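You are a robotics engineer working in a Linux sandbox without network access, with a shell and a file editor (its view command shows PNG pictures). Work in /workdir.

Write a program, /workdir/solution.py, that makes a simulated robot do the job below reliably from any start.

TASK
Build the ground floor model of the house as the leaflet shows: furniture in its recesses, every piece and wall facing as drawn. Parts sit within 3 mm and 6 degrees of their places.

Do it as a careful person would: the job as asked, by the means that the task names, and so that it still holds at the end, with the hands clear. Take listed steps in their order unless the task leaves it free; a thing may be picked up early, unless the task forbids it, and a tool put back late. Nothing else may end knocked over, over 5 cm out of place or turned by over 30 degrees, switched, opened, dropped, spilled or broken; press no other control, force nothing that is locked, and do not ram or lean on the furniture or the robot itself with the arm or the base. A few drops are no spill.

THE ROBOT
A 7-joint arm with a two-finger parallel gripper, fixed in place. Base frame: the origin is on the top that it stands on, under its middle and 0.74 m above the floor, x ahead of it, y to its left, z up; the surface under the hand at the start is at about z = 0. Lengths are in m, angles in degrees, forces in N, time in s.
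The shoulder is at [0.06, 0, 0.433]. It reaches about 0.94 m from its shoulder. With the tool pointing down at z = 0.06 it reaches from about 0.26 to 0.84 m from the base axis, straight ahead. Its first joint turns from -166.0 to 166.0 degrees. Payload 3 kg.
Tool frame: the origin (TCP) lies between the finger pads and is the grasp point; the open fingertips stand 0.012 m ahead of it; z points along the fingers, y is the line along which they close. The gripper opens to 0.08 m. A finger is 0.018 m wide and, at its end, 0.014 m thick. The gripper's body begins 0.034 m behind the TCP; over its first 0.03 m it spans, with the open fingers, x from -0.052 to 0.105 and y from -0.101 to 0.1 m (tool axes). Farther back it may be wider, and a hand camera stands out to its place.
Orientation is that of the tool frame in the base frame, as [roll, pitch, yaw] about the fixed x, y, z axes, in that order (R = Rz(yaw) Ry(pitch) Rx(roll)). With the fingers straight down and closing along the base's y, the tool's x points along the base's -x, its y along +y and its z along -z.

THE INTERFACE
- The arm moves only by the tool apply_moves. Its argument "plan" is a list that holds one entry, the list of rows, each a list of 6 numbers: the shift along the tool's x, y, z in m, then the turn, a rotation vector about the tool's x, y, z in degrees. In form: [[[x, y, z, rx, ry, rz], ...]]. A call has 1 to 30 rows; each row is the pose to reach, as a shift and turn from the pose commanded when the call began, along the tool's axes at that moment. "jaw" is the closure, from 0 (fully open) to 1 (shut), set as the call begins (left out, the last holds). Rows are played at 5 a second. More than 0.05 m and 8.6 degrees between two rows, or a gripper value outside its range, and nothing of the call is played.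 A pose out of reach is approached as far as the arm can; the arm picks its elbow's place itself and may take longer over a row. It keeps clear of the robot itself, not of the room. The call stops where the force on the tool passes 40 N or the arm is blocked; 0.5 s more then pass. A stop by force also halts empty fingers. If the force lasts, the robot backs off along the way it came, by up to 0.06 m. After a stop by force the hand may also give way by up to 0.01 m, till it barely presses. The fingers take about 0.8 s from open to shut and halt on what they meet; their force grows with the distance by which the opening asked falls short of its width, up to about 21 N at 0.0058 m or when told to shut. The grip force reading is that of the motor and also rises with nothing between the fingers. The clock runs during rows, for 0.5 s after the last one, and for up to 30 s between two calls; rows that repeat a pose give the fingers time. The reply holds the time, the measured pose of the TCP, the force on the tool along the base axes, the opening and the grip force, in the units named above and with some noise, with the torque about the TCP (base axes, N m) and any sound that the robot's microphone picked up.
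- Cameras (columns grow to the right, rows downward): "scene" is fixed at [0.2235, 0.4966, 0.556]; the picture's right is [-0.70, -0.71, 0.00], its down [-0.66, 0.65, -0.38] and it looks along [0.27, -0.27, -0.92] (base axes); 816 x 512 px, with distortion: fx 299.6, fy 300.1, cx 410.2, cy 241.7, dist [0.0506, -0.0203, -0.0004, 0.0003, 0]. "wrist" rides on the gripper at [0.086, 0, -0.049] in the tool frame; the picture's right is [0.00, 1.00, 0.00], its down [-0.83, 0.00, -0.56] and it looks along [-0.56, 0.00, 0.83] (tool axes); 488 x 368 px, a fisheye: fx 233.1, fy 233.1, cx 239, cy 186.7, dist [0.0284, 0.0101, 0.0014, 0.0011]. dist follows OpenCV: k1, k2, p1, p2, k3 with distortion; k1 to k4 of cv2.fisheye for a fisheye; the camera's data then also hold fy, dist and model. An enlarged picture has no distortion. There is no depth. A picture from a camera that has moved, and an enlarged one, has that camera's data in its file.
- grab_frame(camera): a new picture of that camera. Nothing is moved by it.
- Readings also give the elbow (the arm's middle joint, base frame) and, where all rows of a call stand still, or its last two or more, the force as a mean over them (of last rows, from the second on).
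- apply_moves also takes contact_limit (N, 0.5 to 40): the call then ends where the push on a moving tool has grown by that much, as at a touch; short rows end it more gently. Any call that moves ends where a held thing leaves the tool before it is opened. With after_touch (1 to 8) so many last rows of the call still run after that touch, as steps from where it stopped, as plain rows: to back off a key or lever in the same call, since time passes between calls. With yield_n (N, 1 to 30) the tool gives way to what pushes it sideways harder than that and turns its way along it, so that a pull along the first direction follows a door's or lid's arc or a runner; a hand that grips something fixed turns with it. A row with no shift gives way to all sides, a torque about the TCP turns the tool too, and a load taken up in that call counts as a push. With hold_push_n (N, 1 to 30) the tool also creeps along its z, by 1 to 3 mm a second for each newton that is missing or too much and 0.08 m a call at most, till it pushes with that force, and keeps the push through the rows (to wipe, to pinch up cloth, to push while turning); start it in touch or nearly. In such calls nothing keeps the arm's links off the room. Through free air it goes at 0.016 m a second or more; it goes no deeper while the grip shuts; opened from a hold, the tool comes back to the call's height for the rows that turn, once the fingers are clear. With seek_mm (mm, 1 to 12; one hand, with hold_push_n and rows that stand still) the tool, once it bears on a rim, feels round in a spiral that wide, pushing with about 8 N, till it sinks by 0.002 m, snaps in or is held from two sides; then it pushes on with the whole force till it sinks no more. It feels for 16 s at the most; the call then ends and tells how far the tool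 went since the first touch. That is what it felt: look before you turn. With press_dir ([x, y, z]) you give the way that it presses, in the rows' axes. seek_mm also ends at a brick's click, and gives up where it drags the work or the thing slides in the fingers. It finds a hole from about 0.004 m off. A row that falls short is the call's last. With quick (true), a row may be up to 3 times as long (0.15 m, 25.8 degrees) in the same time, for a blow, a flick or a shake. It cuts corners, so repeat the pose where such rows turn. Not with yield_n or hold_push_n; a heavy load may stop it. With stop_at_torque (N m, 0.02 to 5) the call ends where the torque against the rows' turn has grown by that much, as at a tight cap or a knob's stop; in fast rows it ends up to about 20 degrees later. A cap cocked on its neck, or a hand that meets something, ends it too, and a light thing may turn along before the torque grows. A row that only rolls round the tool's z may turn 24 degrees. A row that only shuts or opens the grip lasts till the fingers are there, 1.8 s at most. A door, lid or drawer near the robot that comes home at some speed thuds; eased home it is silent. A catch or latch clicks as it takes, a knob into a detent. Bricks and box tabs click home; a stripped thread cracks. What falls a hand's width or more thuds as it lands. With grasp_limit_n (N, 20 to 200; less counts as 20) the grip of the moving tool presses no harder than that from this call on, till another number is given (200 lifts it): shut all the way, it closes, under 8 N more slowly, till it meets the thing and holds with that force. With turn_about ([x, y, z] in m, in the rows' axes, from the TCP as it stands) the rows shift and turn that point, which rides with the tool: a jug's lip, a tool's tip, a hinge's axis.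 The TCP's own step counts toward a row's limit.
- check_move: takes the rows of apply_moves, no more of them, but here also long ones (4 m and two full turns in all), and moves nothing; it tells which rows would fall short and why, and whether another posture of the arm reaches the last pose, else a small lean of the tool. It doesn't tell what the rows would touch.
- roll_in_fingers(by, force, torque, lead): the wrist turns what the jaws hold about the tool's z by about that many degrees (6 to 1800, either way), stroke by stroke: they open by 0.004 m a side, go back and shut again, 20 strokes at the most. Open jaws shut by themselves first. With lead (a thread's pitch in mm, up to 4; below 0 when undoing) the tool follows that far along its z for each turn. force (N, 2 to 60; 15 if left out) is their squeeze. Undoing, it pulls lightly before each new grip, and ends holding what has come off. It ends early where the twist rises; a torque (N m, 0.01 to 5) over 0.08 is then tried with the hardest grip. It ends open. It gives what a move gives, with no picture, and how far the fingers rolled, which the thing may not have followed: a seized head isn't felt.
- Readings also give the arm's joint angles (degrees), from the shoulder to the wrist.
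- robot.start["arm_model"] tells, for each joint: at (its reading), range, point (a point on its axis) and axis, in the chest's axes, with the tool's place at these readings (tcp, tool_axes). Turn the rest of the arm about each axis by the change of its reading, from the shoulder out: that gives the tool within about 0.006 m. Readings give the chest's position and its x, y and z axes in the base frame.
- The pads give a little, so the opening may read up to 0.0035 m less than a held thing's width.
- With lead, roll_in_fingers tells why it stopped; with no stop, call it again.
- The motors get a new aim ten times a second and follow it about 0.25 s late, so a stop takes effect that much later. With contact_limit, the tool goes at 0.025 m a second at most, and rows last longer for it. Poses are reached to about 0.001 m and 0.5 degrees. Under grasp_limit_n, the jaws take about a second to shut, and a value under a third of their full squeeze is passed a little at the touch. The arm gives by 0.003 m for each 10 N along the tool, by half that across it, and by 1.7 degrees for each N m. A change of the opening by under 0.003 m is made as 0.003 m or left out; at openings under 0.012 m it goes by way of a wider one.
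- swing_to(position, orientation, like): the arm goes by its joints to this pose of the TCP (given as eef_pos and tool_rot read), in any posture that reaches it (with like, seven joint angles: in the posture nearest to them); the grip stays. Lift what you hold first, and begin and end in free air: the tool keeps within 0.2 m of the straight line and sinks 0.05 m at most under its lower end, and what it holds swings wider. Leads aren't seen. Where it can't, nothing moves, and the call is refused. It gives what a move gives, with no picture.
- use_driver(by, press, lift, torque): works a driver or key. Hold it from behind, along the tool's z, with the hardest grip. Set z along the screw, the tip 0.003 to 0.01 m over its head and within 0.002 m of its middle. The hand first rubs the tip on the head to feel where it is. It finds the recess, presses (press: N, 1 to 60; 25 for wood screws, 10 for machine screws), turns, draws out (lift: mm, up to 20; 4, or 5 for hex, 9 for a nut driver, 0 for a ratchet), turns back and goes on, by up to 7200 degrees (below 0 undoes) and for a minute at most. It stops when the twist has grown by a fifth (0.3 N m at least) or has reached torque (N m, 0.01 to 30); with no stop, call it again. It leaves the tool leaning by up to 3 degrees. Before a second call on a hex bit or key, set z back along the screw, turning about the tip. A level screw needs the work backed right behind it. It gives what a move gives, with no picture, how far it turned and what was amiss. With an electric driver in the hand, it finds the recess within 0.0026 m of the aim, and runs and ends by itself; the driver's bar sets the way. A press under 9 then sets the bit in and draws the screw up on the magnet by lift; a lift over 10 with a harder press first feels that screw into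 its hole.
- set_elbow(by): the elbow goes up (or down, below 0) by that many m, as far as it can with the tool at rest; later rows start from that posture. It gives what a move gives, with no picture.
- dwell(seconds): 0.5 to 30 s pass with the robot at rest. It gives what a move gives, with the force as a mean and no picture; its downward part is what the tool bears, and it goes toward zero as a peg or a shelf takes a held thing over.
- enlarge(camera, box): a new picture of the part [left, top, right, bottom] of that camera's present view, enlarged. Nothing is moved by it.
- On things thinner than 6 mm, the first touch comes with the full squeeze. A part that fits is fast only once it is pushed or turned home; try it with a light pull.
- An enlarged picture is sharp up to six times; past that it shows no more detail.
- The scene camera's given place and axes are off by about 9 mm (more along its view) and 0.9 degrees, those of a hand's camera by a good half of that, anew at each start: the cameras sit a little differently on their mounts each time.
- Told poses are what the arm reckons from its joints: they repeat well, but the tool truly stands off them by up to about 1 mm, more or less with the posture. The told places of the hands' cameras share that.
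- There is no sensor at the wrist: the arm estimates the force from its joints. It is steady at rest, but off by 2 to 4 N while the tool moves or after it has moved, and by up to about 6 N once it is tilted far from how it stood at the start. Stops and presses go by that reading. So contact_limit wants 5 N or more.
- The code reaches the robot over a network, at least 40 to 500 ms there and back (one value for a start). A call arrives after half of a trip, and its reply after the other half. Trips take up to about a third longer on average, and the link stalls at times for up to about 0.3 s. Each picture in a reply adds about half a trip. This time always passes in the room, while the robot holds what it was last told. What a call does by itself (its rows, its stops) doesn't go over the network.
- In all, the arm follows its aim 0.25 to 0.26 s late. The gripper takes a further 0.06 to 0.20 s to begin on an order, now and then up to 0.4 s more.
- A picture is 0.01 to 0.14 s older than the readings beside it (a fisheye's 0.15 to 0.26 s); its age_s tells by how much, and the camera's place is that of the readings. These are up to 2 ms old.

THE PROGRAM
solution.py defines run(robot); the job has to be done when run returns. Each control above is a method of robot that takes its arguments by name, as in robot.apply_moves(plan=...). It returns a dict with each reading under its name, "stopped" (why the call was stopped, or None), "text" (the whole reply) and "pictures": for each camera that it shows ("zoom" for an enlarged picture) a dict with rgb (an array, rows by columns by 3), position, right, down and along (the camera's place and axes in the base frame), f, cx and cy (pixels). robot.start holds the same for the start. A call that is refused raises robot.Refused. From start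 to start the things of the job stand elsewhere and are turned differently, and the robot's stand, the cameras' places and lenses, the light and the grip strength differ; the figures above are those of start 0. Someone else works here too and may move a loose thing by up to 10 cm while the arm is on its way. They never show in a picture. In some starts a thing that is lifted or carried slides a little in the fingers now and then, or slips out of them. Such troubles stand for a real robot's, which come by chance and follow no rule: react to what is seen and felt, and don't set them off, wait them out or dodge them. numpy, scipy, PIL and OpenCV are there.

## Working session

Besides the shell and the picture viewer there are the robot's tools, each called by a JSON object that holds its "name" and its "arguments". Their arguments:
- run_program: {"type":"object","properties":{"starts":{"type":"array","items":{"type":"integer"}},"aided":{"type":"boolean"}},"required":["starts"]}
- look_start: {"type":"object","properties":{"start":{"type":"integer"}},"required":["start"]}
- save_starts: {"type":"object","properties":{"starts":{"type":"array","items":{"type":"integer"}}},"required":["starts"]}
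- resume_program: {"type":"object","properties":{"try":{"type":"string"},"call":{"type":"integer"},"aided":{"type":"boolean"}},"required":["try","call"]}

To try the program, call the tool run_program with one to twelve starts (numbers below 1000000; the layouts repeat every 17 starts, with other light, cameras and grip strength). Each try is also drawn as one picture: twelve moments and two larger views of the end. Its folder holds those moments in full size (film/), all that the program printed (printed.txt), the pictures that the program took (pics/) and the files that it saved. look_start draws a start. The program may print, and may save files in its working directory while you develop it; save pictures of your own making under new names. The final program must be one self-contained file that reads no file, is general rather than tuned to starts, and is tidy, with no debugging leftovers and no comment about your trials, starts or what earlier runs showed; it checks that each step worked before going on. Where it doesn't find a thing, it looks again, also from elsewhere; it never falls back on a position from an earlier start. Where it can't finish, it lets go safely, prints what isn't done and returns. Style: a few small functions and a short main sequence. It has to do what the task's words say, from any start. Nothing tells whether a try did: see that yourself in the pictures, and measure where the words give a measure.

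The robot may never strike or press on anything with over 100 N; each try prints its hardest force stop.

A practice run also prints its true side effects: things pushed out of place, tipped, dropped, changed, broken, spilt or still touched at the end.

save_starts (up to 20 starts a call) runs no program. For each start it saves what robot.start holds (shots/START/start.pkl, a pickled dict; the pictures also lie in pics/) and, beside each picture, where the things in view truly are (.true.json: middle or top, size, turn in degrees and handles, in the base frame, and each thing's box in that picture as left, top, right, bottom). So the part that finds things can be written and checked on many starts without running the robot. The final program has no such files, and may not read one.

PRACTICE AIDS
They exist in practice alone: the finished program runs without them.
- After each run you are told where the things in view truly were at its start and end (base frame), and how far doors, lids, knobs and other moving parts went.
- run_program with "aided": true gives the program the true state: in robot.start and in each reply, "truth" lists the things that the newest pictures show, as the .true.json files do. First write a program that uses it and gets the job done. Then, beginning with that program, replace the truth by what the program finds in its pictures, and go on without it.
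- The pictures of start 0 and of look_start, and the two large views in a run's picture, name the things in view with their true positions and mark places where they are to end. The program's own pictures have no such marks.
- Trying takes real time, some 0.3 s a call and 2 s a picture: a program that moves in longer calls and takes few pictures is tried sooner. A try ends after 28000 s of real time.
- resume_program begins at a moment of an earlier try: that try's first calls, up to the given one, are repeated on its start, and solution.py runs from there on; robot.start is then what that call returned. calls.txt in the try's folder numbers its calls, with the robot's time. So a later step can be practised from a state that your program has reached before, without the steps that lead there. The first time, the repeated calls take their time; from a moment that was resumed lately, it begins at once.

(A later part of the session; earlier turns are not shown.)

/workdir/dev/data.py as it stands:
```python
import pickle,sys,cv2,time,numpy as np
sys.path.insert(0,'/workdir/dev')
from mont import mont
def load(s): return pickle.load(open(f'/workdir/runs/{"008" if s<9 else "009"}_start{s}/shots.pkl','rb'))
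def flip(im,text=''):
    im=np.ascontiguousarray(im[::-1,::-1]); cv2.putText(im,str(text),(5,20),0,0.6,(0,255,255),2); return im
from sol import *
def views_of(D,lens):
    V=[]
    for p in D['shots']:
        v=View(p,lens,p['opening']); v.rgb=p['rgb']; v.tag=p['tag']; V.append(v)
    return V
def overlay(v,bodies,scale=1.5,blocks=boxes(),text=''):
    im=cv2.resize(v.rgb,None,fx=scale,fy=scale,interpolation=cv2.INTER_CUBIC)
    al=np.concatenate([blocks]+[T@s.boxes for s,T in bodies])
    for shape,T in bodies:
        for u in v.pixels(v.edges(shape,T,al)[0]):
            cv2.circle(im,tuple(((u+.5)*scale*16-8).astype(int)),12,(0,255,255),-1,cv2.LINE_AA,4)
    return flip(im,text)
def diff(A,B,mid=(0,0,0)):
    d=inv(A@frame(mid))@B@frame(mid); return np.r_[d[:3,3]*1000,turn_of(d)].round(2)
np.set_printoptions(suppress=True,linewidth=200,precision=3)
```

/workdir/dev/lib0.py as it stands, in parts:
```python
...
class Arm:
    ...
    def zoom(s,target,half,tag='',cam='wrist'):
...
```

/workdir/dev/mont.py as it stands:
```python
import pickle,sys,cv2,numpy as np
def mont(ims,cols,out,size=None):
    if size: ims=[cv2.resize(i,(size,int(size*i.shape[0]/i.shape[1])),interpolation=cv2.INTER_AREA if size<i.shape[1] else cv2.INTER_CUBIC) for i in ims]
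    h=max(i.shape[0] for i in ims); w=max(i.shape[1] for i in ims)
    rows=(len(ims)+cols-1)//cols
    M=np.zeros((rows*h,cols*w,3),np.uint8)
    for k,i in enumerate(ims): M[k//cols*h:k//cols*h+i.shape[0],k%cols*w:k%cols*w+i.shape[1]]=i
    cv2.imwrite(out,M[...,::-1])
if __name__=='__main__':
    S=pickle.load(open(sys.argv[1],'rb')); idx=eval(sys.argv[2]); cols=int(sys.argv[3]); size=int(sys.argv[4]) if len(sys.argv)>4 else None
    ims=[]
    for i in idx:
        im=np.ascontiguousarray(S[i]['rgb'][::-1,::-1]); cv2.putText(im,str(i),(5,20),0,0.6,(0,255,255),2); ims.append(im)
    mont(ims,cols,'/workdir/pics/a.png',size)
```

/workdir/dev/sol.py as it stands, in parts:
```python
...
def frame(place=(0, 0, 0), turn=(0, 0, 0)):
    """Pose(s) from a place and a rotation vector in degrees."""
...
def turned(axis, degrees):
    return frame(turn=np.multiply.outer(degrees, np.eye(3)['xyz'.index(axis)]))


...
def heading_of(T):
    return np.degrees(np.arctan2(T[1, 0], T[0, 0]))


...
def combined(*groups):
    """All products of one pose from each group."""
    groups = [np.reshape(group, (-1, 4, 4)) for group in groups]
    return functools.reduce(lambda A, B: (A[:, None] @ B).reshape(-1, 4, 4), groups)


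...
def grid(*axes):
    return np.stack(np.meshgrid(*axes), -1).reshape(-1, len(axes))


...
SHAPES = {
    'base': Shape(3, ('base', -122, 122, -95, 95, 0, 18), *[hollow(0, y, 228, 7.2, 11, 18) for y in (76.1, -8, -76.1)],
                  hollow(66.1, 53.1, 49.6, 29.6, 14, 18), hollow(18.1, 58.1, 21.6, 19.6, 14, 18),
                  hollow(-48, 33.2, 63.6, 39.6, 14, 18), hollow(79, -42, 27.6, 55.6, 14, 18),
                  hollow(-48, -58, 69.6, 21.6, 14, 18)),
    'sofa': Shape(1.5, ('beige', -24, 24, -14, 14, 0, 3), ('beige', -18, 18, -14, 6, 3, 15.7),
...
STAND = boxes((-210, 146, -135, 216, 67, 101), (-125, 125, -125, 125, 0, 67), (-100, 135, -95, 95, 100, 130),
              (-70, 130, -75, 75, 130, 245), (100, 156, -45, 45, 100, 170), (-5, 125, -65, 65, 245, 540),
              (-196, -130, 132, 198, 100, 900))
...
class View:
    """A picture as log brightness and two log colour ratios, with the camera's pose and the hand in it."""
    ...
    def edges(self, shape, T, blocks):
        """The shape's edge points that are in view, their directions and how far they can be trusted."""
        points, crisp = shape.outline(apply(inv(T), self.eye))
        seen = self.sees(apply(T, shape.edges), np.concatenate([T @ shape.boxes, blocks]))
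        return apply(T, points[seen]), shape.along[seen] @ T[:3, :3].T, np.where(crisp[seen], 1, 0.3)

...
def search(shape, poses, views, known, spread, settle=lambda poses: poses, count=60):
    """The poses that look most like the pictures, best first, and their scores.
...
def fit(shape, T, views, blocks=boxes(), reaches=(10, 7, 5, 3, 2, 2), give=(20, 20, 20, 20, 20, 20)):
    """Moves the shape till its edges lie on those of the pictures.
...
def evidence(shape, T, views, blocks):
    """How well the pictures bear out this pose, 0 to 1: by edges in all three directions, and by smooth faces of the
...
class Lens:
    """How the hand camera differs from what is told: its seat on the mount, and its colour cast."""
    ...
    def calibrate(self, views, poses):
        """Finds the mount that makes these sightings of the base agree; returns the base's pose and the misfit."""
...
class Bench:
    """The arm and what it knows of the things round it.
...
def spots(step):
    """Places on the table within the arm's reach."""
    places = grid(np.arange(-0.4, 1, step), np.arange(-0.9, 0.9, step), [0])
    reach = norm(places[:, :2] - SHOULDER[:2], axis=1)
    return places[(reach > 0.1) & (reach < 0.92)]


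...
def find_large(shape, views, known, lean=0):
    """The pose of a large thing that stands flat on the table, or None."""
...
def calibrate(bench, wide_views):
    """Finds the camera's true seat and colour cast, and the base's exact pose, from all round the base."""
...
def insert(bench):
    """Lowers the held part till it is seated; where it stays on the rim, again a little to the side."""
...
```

View /workdir/pics/b.png

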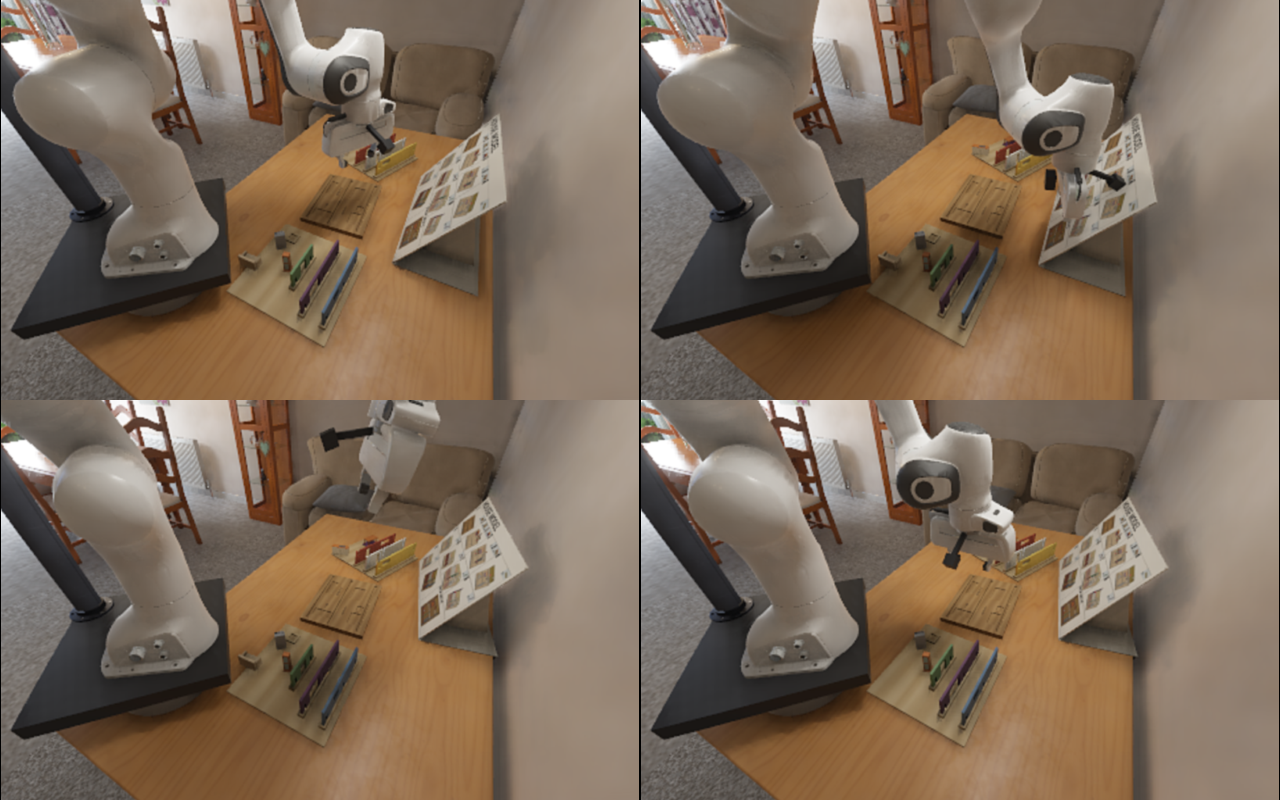

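View /workdir/pics/a.png

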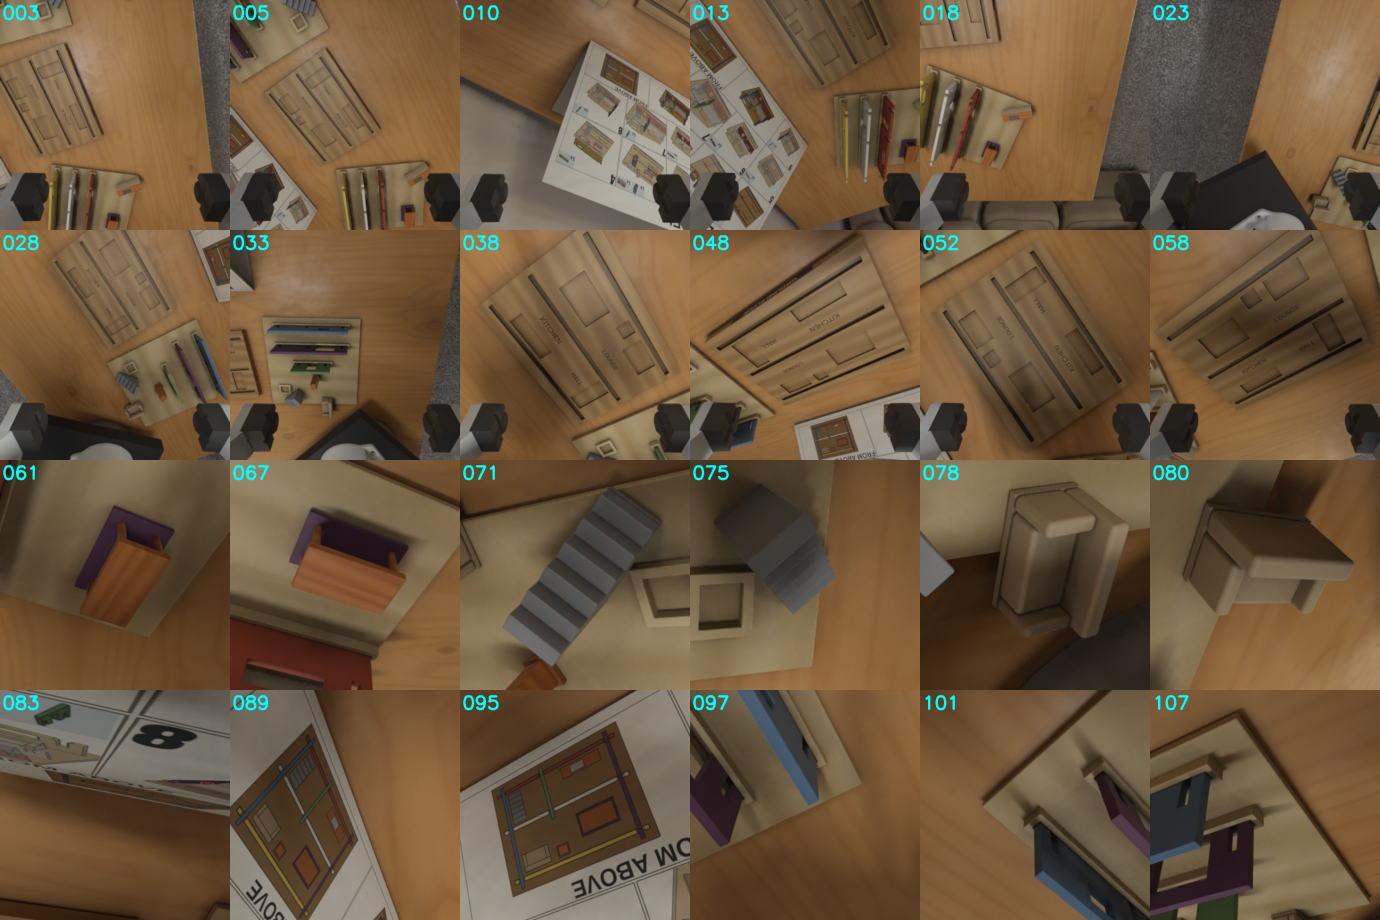

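```bash
cd /workdir && cat runs/027_start69/pics/005_zoom.json; echo; cat > dev/pics.py <<'E'
import sys,json,glob; sys.path.insert(0,'/workdir/dev')
from replay import *
def run_views(name,lens,first=0,last=12):
    out=[]
    for f in sorted(glob.glob(f'/workdir/runs/{name}/pics/*zoom.png'))[first:last]:
        p=json.load(open(f[:-3]+'json')); p['rgb']=np.ascontiguousarray(cv2.imread(f)[...,::-1]); v=View(p,lens,.08); v.rgb=p['rgb']; v.id=f[-12:-9]; out.append(v)
    return out
E
cat > /tmp/l1.py <<'E'
import sys,time; sys.path.insert(0,'/workdir/dev')
from pics import *
L=Lens(); vs=run_views('027_start69',L,0,8)
base=find_large(SHAPES['base'],vs[:1],[]); print(base[:3,3],heading_of(base)); known=[(SHAPES['base'],base)]
shape=SHAPES['leaflet']; views=vs[1:]
for rep in range(3):
    t=time.time(); poses=combined(frame(spots(0.025)),turned('z',np.arange(0,360,10)),turned('x',-27)); P,S=search(shape,poses,views,known,(13,13,0,0,0,5))
    for T,s in zip(P[:5],S):
        F,q=fit(shape,T,views,np.r_[STAND,base@SHAPES['base'].boxes],(7,5,3,2,2),(10,10,2,1,.3,3)); print('  ',T[:2,3].round(3),round(heading_of(T)),s.round(3),'q %.2f'%q,'ev %.2f'%evidence(shape,F,views,STAND))
    T=find_large(shape,views,known,-27); print(T is not None and (T[:3,3].round(3),heading_of(T)),time.time()-t)
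from mont import mont
mont([overlay(v,[(shape,T)],1.5,text=v.id) for v in views],4,'pics/a.png',340)
E
python3 /tmp/l1.py
```

```text
{"position": [0.3157, 0.1146, 0.4696], "right": [-0.2602, 0.9656, 0.0023], "down": [0.9068, 0.2435, 0.3442], "along": [0.3317, 0.0916, -0.9389], "f": 415.2, "cx": 246.2, "cy": 245.6, "age_s": 0.215}
[ 0.484  0.104 -0.003] -130.8445983616794
   [ 0.667 -0.002] -132 0.262 q 0.38 ev 0.07
   [ 0.59  -0.083] -131 0.217 q 0.27 ev 0.04
   [ 0.666 -0.297] -124 0.212 q 0.20 ev 0.03
   [ 0.747 -0.048] -140 0.195 q 0.26 ev 0.04
   [ 0.665 -0.001] -133 0.233 q 0.38 ev 0.08
(array([ 0.667, -0.   , -0.   ]), np.float64(-131.8977100328635)) 5.3177502155303955
   [ 0.666 -0.001] -132 0.261 q 0.39 ev 0.08
   [ 0.59  -0.083] -131 0.222 q 0.25 ev 0.04
   [ 0.666 -0.297] -124 0.215 q 0.21 ev 0.03
   [ 0.759 -0.071] -149 0.208 q 0.25 ev 0.04
   [0.665 0.003] -133 0.248 q 0.61 ev 0.10
(array([ 0.669,  0.006, -0.008]), np.float64(-133.97231305355757)) 5.097163438796997
   [0.666 0.001] -132 0.261 q 0.39 ev 0.08
   [ 0.59  -0.082] -132 0.22 q 0.26 ev 0.04
   [ 0.666 -0.297] -124 0.211 q 0.22 ev 0.03
   [ 0.814 -0.09 ] -136 0.198 q 0.48 ev 0.08
   [0.665 0.003] -134 0.243 q 0.62 ev 0.10
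(array([ 0.669,  0.006, -0.006]), np.float64(-133.88754543211078)) 5.02228307723999
```

View /workdir/pics/a.png

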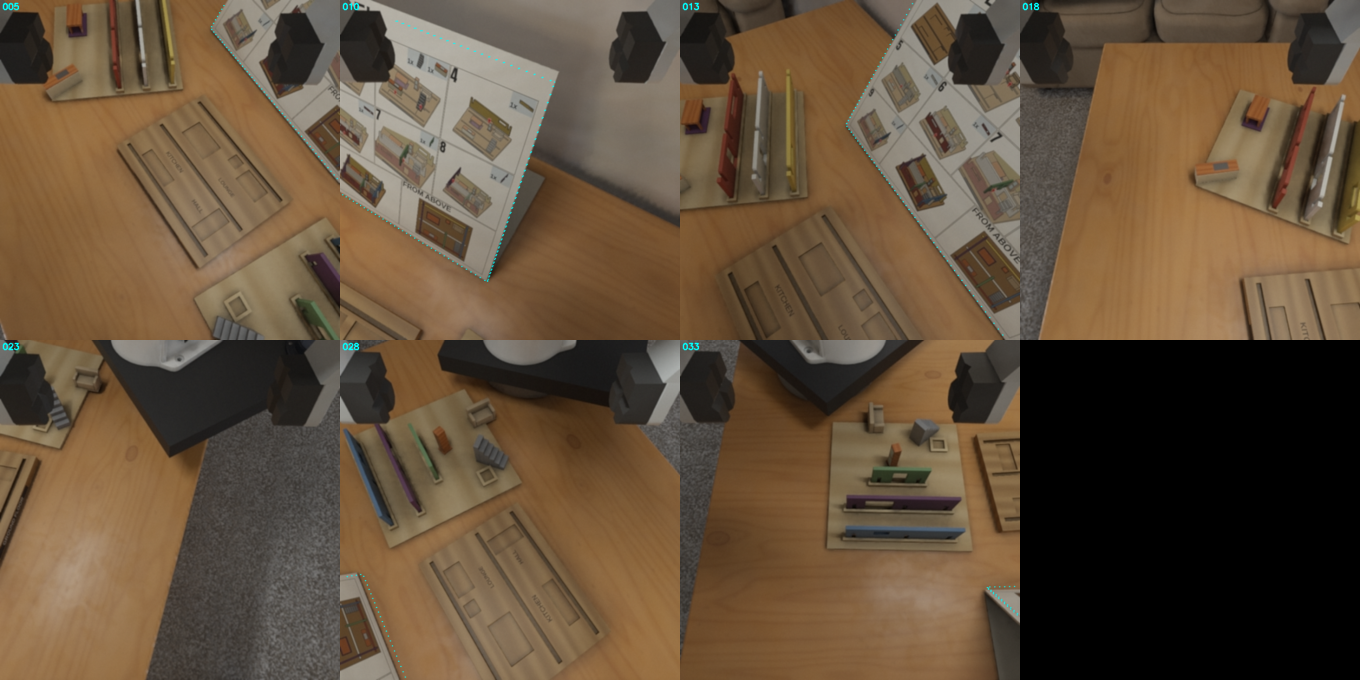

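```bash
cd /workdir && cat > /tmp/l2.py <<'E'
import sys,time; sys.path.insert(0,'/workdir/dev')
from pics import *
def calib(vs,base):
    class A: pass
    B=Bench.__new__(Bench); B.arm=A(); B.arm.lens=vs[0].lens; B.poses={'base':base}; B.placed=set(); B.held=None
    near=iter(vs[8:12]); B.look=lambda *a,**k: next(near); calibrate(B,vs[1:8]); return B.poses['base']
shape=SHAPES['leaflet']; out=[]
runs=sorted(glob.glob('runs/02[0-7]*'))[::-1][int(sys.argv[1])::2]
for d in runs[:int(sys.argv[2])]:
    name=d[5:]; L=Lens(); vs=run_views(name,L,0,12); start=int(name.split('start')[1])
    base=find_large(SHAPES['base'],vs[:1],[])
    if base is None: print(name,'no base in first view'); continue
    for stage in (0,1):
        if stage: base=calib(vs,base)
        known=[(SHAPES['base'],base)]; views=vs[1:8]
        poses=combined(frame(spots(0.025)),turned('z',np.arange(0,360,10)),turned('x',-27)); P,S=search(shape,poses,views,known,(13,13,0,0,0,5))
        G=[*P[:6],*P[0]@frame(grid(np.arange(-.04,.041,.008),[0],[0]))]; S=[*S[:6]]+[S[0]]*11; rows=[]
        for T,s in zip(G,S):
            F,q=fit(shape,T,views,STAND,(7,5,3,2,2),(10,10,2,1,.3,3)); n=sum(len(v.edges(shape,F,STAND)[0]) for v in views); rows.append((F,s,q,n))
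        out.append((name,stage,base,rows,L.mount.copy(),L.cast.copy()))
    pickle.dump(out,open(f'/tmp/leaf{sys.argv[1]}.pkl','wb'))
E
(OMP_NUM_THREADS=1 timeout 570 python3 /tmp/l2.py 0 18 > /tmp/o0 2>&1 &  OMP_NUM_THREADS=1 timeout 570 python3 /tmp/l2.py 1 18 > /tmp/o1 2>&1; wait); cat /tmp/o0 /tmp/o1; grep -h -o '"leaflet[^}]*}' shots/1/pics/*.true.json | head -3; head -c 700 shots/1/pics/000_scene.true.json
```

```text
{"time_s": 0.0, "things": [{"name": "model base", "centre": [0.491, 0.097, 0.009], "size": [0.244, 0.19, 0.018], "yaw": -131.0, "tilt": 0, "foot_top_z": [0.0, 0.018], "box": [513, 166, 620, 256]}, {"name": "front door wall", "centre": [0.717, 0.326, 0.04], "size": [0.226, 0.006, 0.063], "yaw": -158.0, "tilt": 0, "foot_top_z": [0.008, 0.071], "box": [590, 124, 661, 160]}, {"name": "spine wall", "centre": [0.736, 0.28, 0.04], "size": [0.226, 0.006, 0.063], "yaw": -158.0, "tilt": 0, "foot_top_z": [0.008, 0.071], "box": [602, 134, 674, 170]}, {"name": "lounge wall", "centre": [0.754, 0.233, 0.04], "size": [0.226, 0.006, 0.063], "yaw": -158.0, "tilt": 0, "foot_top_z": [0.008, 0.071], "box": [613,
```

```bash
cd /workdir && ls && wc -l src/*.py && cat src/60_finding.py && cat /tmp/l2.py
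```

```text
build
dev
pics
runs
shots
solution.py
src
start0
  235 src/10_geometry.py
  113 src/20_things.py
  224 src/30_vision.py
  107 src/40_arm.py
  115 src/50_bench.py
  205 src/60_finding.py
  200 src/70_gripping.py
  193 src/80_placing.py
  136 src/90_main.py
 1528 total
# ---------------------------------------------------------------- finding things

def spots(step):
    """Places on the table within the arm's reach."""
    places = grid(np.arange(-0.4, 1, step), np.arange(-0.9, 0.9, step), [0])
    reach = norm(places[:, :2] - SHOULDER[:2], axis=1)
    return places[(reach > 0.1) & (reach < 0.92)]


def bearing_of(place):
    return np.degrees(np.arctan2(*(place - SHOULDER)[1::-1]))


def overlook(bench, reach, bearing):
    """A picture from high up of the table round this place; places near the robot are seen from outside."""
    place = apply(turned('z', bearing), np.array([reach, 0, 0])) + SHOULDER * [1, 1, 0]
    return bench.look(place, 0.27, 0.5, bearing + 180 * (reach < 0.4), 60 if reach > 0.6 else 70)


def find_large(shape, views, known, lean=0):
    """The pose of a large thing that stands flat on the table, or None."""
    poses = combined(frame(spots(0.025)), turned('z', np.arange(0, 360, 10)), turned('x', lean))
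    poses = search(shape, poses, views, known, (13, 13, 0, 0, 0, 5))[0]
    blocks = np.concatenate([STAND] + [T @ other.boxes for other, T in known])
    guesses = [*poses[:4], *poses[0] @ frame(grid(np.arange(-0.04, 0.041, 0.008), [0], [0]))] if len(poses) else []
    T, quality = best_fit(shape, guesses, views, blocks, (7, 5, 3, 2, 2), (10, 10, 2, 1, 0.3, 3))
    return T if quality > 0.35 else None


def find_base(bench):
    first = bearing_of(bench.poses['base'][:3, 3]) if 'base' in bench.poses else 35
    for turn in (0, -30, 30, -70, 70, -110):
        view = overlook(bench, 0.45, first + turn)
        T = find_large(bench.house()[0], [view], [])
        if T is not None:
            return bench.move_base(T)
    raise Trouble('the base is not to be seen')


def calibrate(bench, wide_views):
    """Finds the camera's true seat and colour cast, and the base's exact pose, from all round the base."""
    (shape, blocks), lens, T = bench.house(), bench.arm.lens, bench.poses['base']
    top, bearing = apply(T, shape.faces[abs(shape.faces[:, 2] - 0.018) < 1e-4]), bearing_of(T[:3, 3])
    near = [bench.look(top.mean(0), 0.15, 0.28, bearing + turn, steepness)
            for turn, steepness in ((180, 70), (-90, 50), (0, 85), (90, 60))]
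    views = near + [view for view in wide_views if view.sees(top).mean() > 0.7]
    for reaches in ((30, 20, 12, 7, 5, 3, 2), (7, 5, 3, 2, 2), (3, 2, 2)):
        guesses = T @ frame(grid(*[[0, -0.008, 0.008][:3 if reaches[0] > 10 else 1]] * 2, [0]))
        sightings = np.array([best_fit(shape, guesses, [view], blocks, reaches)[0] for view in views])
        T, misfit = lens.calibrate(views, sightings)
    if misfit > 3:
        raise Trouble('the pictures of the base do not agree')
    bench.move_base(T)
    tones = [view.tones(view.pixels(top[view.sees(top, bench.blocks('base')), None]))[:, 0] for view in near]
    lens.cast = np.median(np.vstack(tones), 0)


def find_fixtures(bench, views):
    """Finds the leaflet and the boards, and with these the walls in their holders."""
    known = [(SHAPES[name], bench.poses[name]) for name in ('base', *bench.placed) if name in bench.poses]
    for name in ('leaflet', *RACKS):
        walls = tuple(wall for wall in RACKS.get(name, ()) if wall not in bench.taken)
        shape = rack(name, walls) if walls else SHAPES[name]
        T = find_large(shape, views, known, -27 if name == 'leaflet' else 0)
        T = bench.poses.get(name) if T is None else T
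        if T is None:
            raise Trouble(f'the {name} is not to be seen')
        known.append((shape, T))
        bench.poses.update({wall: T @ frame((0, RACKS[name][wall] * MM, 0.008)) for wall in walls}, **{name: T})


def settler(bench, name):
    """A function that lets poses of the part down on the table, a board or the base; if it fell, on any thing."""
    shape, cell = SHAPES[name], 0.002
    feet = np.r_[shape.corners[(shape.corners @ sphere(40).T).argmax(0)], shape.edges[::len(shape.edges) // 12]]
    flats = np.concatenate([bench.poses[flat] @ boxes(SHAPES[flat].blocks[0][1:]) for flat in (*RACKS, 'base')])
    layers = [(np.unique(feet, axis=0), flats)]
    if name in bench.fallen:
        rim = shape.edges[np.unique(shape.edges // 0.012, axis=0, return_index=True)[1]]
        layers.append((rim, bench.blocks(name, 'leaflet')[len(STAND):]))
    grounds = np.zeros((len(layers), 1000, 1000), 'f4')
    for ground, (_, blocks) in zip(grounds, layers):
        for corners in sorted(apply(blocks, CUBE), key=lambda corners: corners[:, 2].max()):
            cv2.fillConvexPoly(ground, cv2.convexHull(np.int32(corners[:, :2] / cell + 500)), corners[:, 2].max())

    @in_batches(5000)
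    def settle(poses):
        lifts = []
        for ground, (feet, _) in zip(grounds, layers):
            points = apply(np.float32(poses), np.float32(feet))
            x, y = np.clip(points[..., :2] / cell + 500, 0, 999).astype(np.int16).T
            lifts.append((ground[y, x].T - points[..., 2]).max(1))
        higher = lifts[-1] > lifts[0] + 0.003
        poses = np.r_[poses, poses[higher]]
        poses[:, 2, 3] += np.r_[lifts[0], lifts[-1][higher]]
        return poses
    return settle


def attitudes(name):
    """The ways in which the part may be turned when it is at rest."""
    if 'wall' in name:
        leans = turned('y', [0, -22, 22]), turned('x', [0, 45, 90, -45, -90])
        return combined(turned('z', np.arange(0, 360, 10)), *leans)
    return combined(turned('z', np.arange(0, 360, 20)), RESTS)


def twins(name, T):
    """The poses in which the part looks just as it does in this one."""
    return T @ turned('z', [0, 180] if name in SYMMETRIC else [0])


def recognise(bench, name, views):
    """How the part lies near its last pose: the pose, its score and the score of the next best reading."""
    shape, T, blocks = SHAPES[name], bench.poses[name], bench.blocks(name)
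    turns = np.r_[frame(turn=[turn_of(T), *Rotation.random(800, 0).as_rotvec(degrees=True)]), attitudes(name)]
    places = apply(T, shape.middle) + grid(*[np.arange(-2, 3) * 0.007] * 2, [0])
    poses = combined(frame(places), turns, frame(-shape.middle))
    found = search(shape, poses, views, bench.known(name), (4, 4, 0, 8, 8, 8), settler(bench, name), 40)[0]
    flips = combined(turned('z', [0, 90, 180, 270]), RESTS)
    flips = flips[abs(abs(flips[:, :3, :3]) @ shape.size - shape.size).max(1) < 0.006]
    any_way_up = 'wall' not in name or name in bench.fallen

    def judged(guesses):
        fits = [fit(shape, guess, views, blocks)[0] for guess in guesses]
        return [(pose, evidence(shape, pose, views, blocks) * (any_way_up or pose[2, 2] > -0.7)) for pose in fits]
    readings = judged([T, *found[:5]])
    readings += judged(max(readings, key=lambda r: r[1])[0] @ frame(shape.middle) @ flips @ frame(-shape.middle))
    best, score = max(readings, key=lambda r: r[1])
    alike = twins(name, best)
    rival = max([other for pose, other in readings if shape.gap(alike, pose).min() > 0.008], default=0)
    return alike[shape.gap(alike, T).argmin()], score, rival


def inspect(bench, name):
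    """Looks at the part from several sides till it is plain how it lies; tells whether it is there at all."""
    shape, views = SHAPES[name], []
    radius = norm(shape.size) / 2 + 0.025
    for least, enough in ((0, 1), (0.17, 0.4), (0.21, 0.29), (0.22, 0.29), (0.22, 0.22)):
        middle = apply(bench.poses[name], shape.middle)
        views.append(bench.look(middle, radius, max(0.2, 2 * radius), None, 55, name, views))
        if least:
            bench.poses[name], score, rival = recognise(bench, name, views)
            if score < least:
                bench.forget(name)
                return False
            if score > enough and rival < 0.92 * score:
                break
    bench.views[name] = views
    return True


def find_part(bench, name, views, places):
    """Searches those of the places where the pictures show edges of no known thing; tells whether the part is found."""
    shape, known, busy = SHAPES[name], bench.known(name), np.zeros(len(places))
    for view in views:
        clues, covered = view.clues(known)
        edginess = (clues[:8].sum(0) / 255 + 3 / 255 * ('wall' in name) * clues[8 + shape.tints[0]]) * ~covered
        edginess, u = cv2.blur(edginess, (21, 21)), np.float32(view.pixels(places + [0, 0, 0.02]))
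        busy = np.maximum(busy, cv2.remap(edginess, u[None], None, cv2.INTER_NEAREST)[0])
    free = clearance(frame(places + [0, 0, 0.015])[:, None] @ boxes((-1, 1) * 3), STAND) > 0.005
    leaflet = apply(inv(bench.poses['leaflet']), places)
    places = places[(busy > 0.45) & free & ((leaflet[:, 1] < 0) | (abs(leaflet[:, 0]) > 0.25))]
    for _ in range(3):
        poses = combined(frame(places), attitudes(name), frame(-shape.middle))
        if len(poses):
            bench.poses[name] = search(shape, poses, views, known, (6, 6, 0, 6, 6, 10), settler(bench, name))[0][0]
            places = places[norm((places - apply(bench.poses[name], shape.middle))[:, :2], axis=1) > 0.025]
            if inspect(bench, name):
                return True
    return False


def round_the_kit(bench, margin):
    """Places within this margin of the base and the boards."""
    places = spots(0.012)
    outside = [abs(apply(inv(bench.poses[name]), places)) - SHAPES[name].size / 2 for name in ('base', *RACKS)]
    return places[np.max(outside, 2).min(0) < margin]


def find_again(bench, name, place):
    """Searches round the place where the part was; tells whether it is found."""
    views, places, place = [], spots(0.012), place * [1, 1, 0]
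    bench.forget(name)
    for _ in range(2):
        views.append(bench.look(place, 0.17, 0.36, None, 65, unlike=views))
    return find_part(bench, name, views, places[norm((places - place)[:, :2], axis=1) < 0.15])


def survey(bench):
    """Finds the base, the fixtures and the parts that are not accounted for."""
    find_base(bench)
    bearing = bearing_of(bench.poses['base'][:3, 3]) + RANDOM.uniform(-4, 4)
    stations = (0.45, 10), (0.67, -30), (0.67, 0), (0.67, 30), (0.3, 55), (0.3, 0), (0.3, -55)
    views = [overlook(bench, reach, bearing + turn) for reach, turn in stations]
    find_fixtures(bench, views)
    calibrate(bench, views)
    find_fixtures(bench, views)
    missing = [name for name in SEARCH_ORDER if name not in bench.poses]
    further = (0.55, 45), (0.5, 20), (0.5, -20), (0.55, -45), (0.3, -25), (0.3, 25), (0.3, 85)
    for margin, stations in ((0.13, ()), (0.25, further)):
        views += [overlook(bench, reach, bearing + turn) for reach, turn in stations if missing]
        missing = [name for name in missing if not find_part(bench, name, views, round_the_kit(bench, margin))]


import sys,time; sys.path.insert(0,'/workdir/dev')
from pics import *
def calib(vs,base):
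    class A: pass
    B=Bench.__new__(Bench); B.arm=A(); B.arm.lens=vs[0].lens; B.poses={'base':base}; B.placed=set(); B.held=None
    near=iter(vs[8:12]); B.look=lambda *a,**k: next(near); calibrate(B,vs[1:8]); return B.poses['base']
shape=SHAPES['leaflet']; out=[]
runs=sorted(glob.glob('runs/02[0-7]*'))[::-1][int(sys.argv[1])::2]
for d in runs[:int(sys.argv[2])]:
    name=d[5:]; L=Lens(); vs=run_views(name,L,0,12); start=int(name.split('start')[1])
    base=find_large(SHAPES['base'],vs[:1],[])
    if base is None: print(name,'no base in first view'); continue
    for stage in (0,1):
        if stage: base=calib(vs,base)
        known=[(SHAPES['base'],base)]; views=vs[1:8]
        poses=combined(frame(spots(0.025)),turned('z',np.arange(0,360,10)),turned('x',-27)); P,S=search(shape,poses,views,known,(13,13,0,0,0,5))
        G=[*P[:6],*P[0]@frame(grid(np.arange(-.04,.041,.008),[0],[0]))]; S=[*S[:6]]+[S[0]]*11; rows=[]
        for T,s in zip(G,S):
            F,q=fit(shape,T,views,STAND,(7,5,3,2,2),(10,10,2,1,.3,3)); n=sum(len(v.edges(shape,F,STAND)[0]) for v in views); rows.append((F,s,q,n))
        out.append((name,stage,base,rows,L.mount.copy(),L.cast.copy()))
    pickle.dump(out,open(f'/tmp/leaf{sys.argv[1]}.pkl','wb'))
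```

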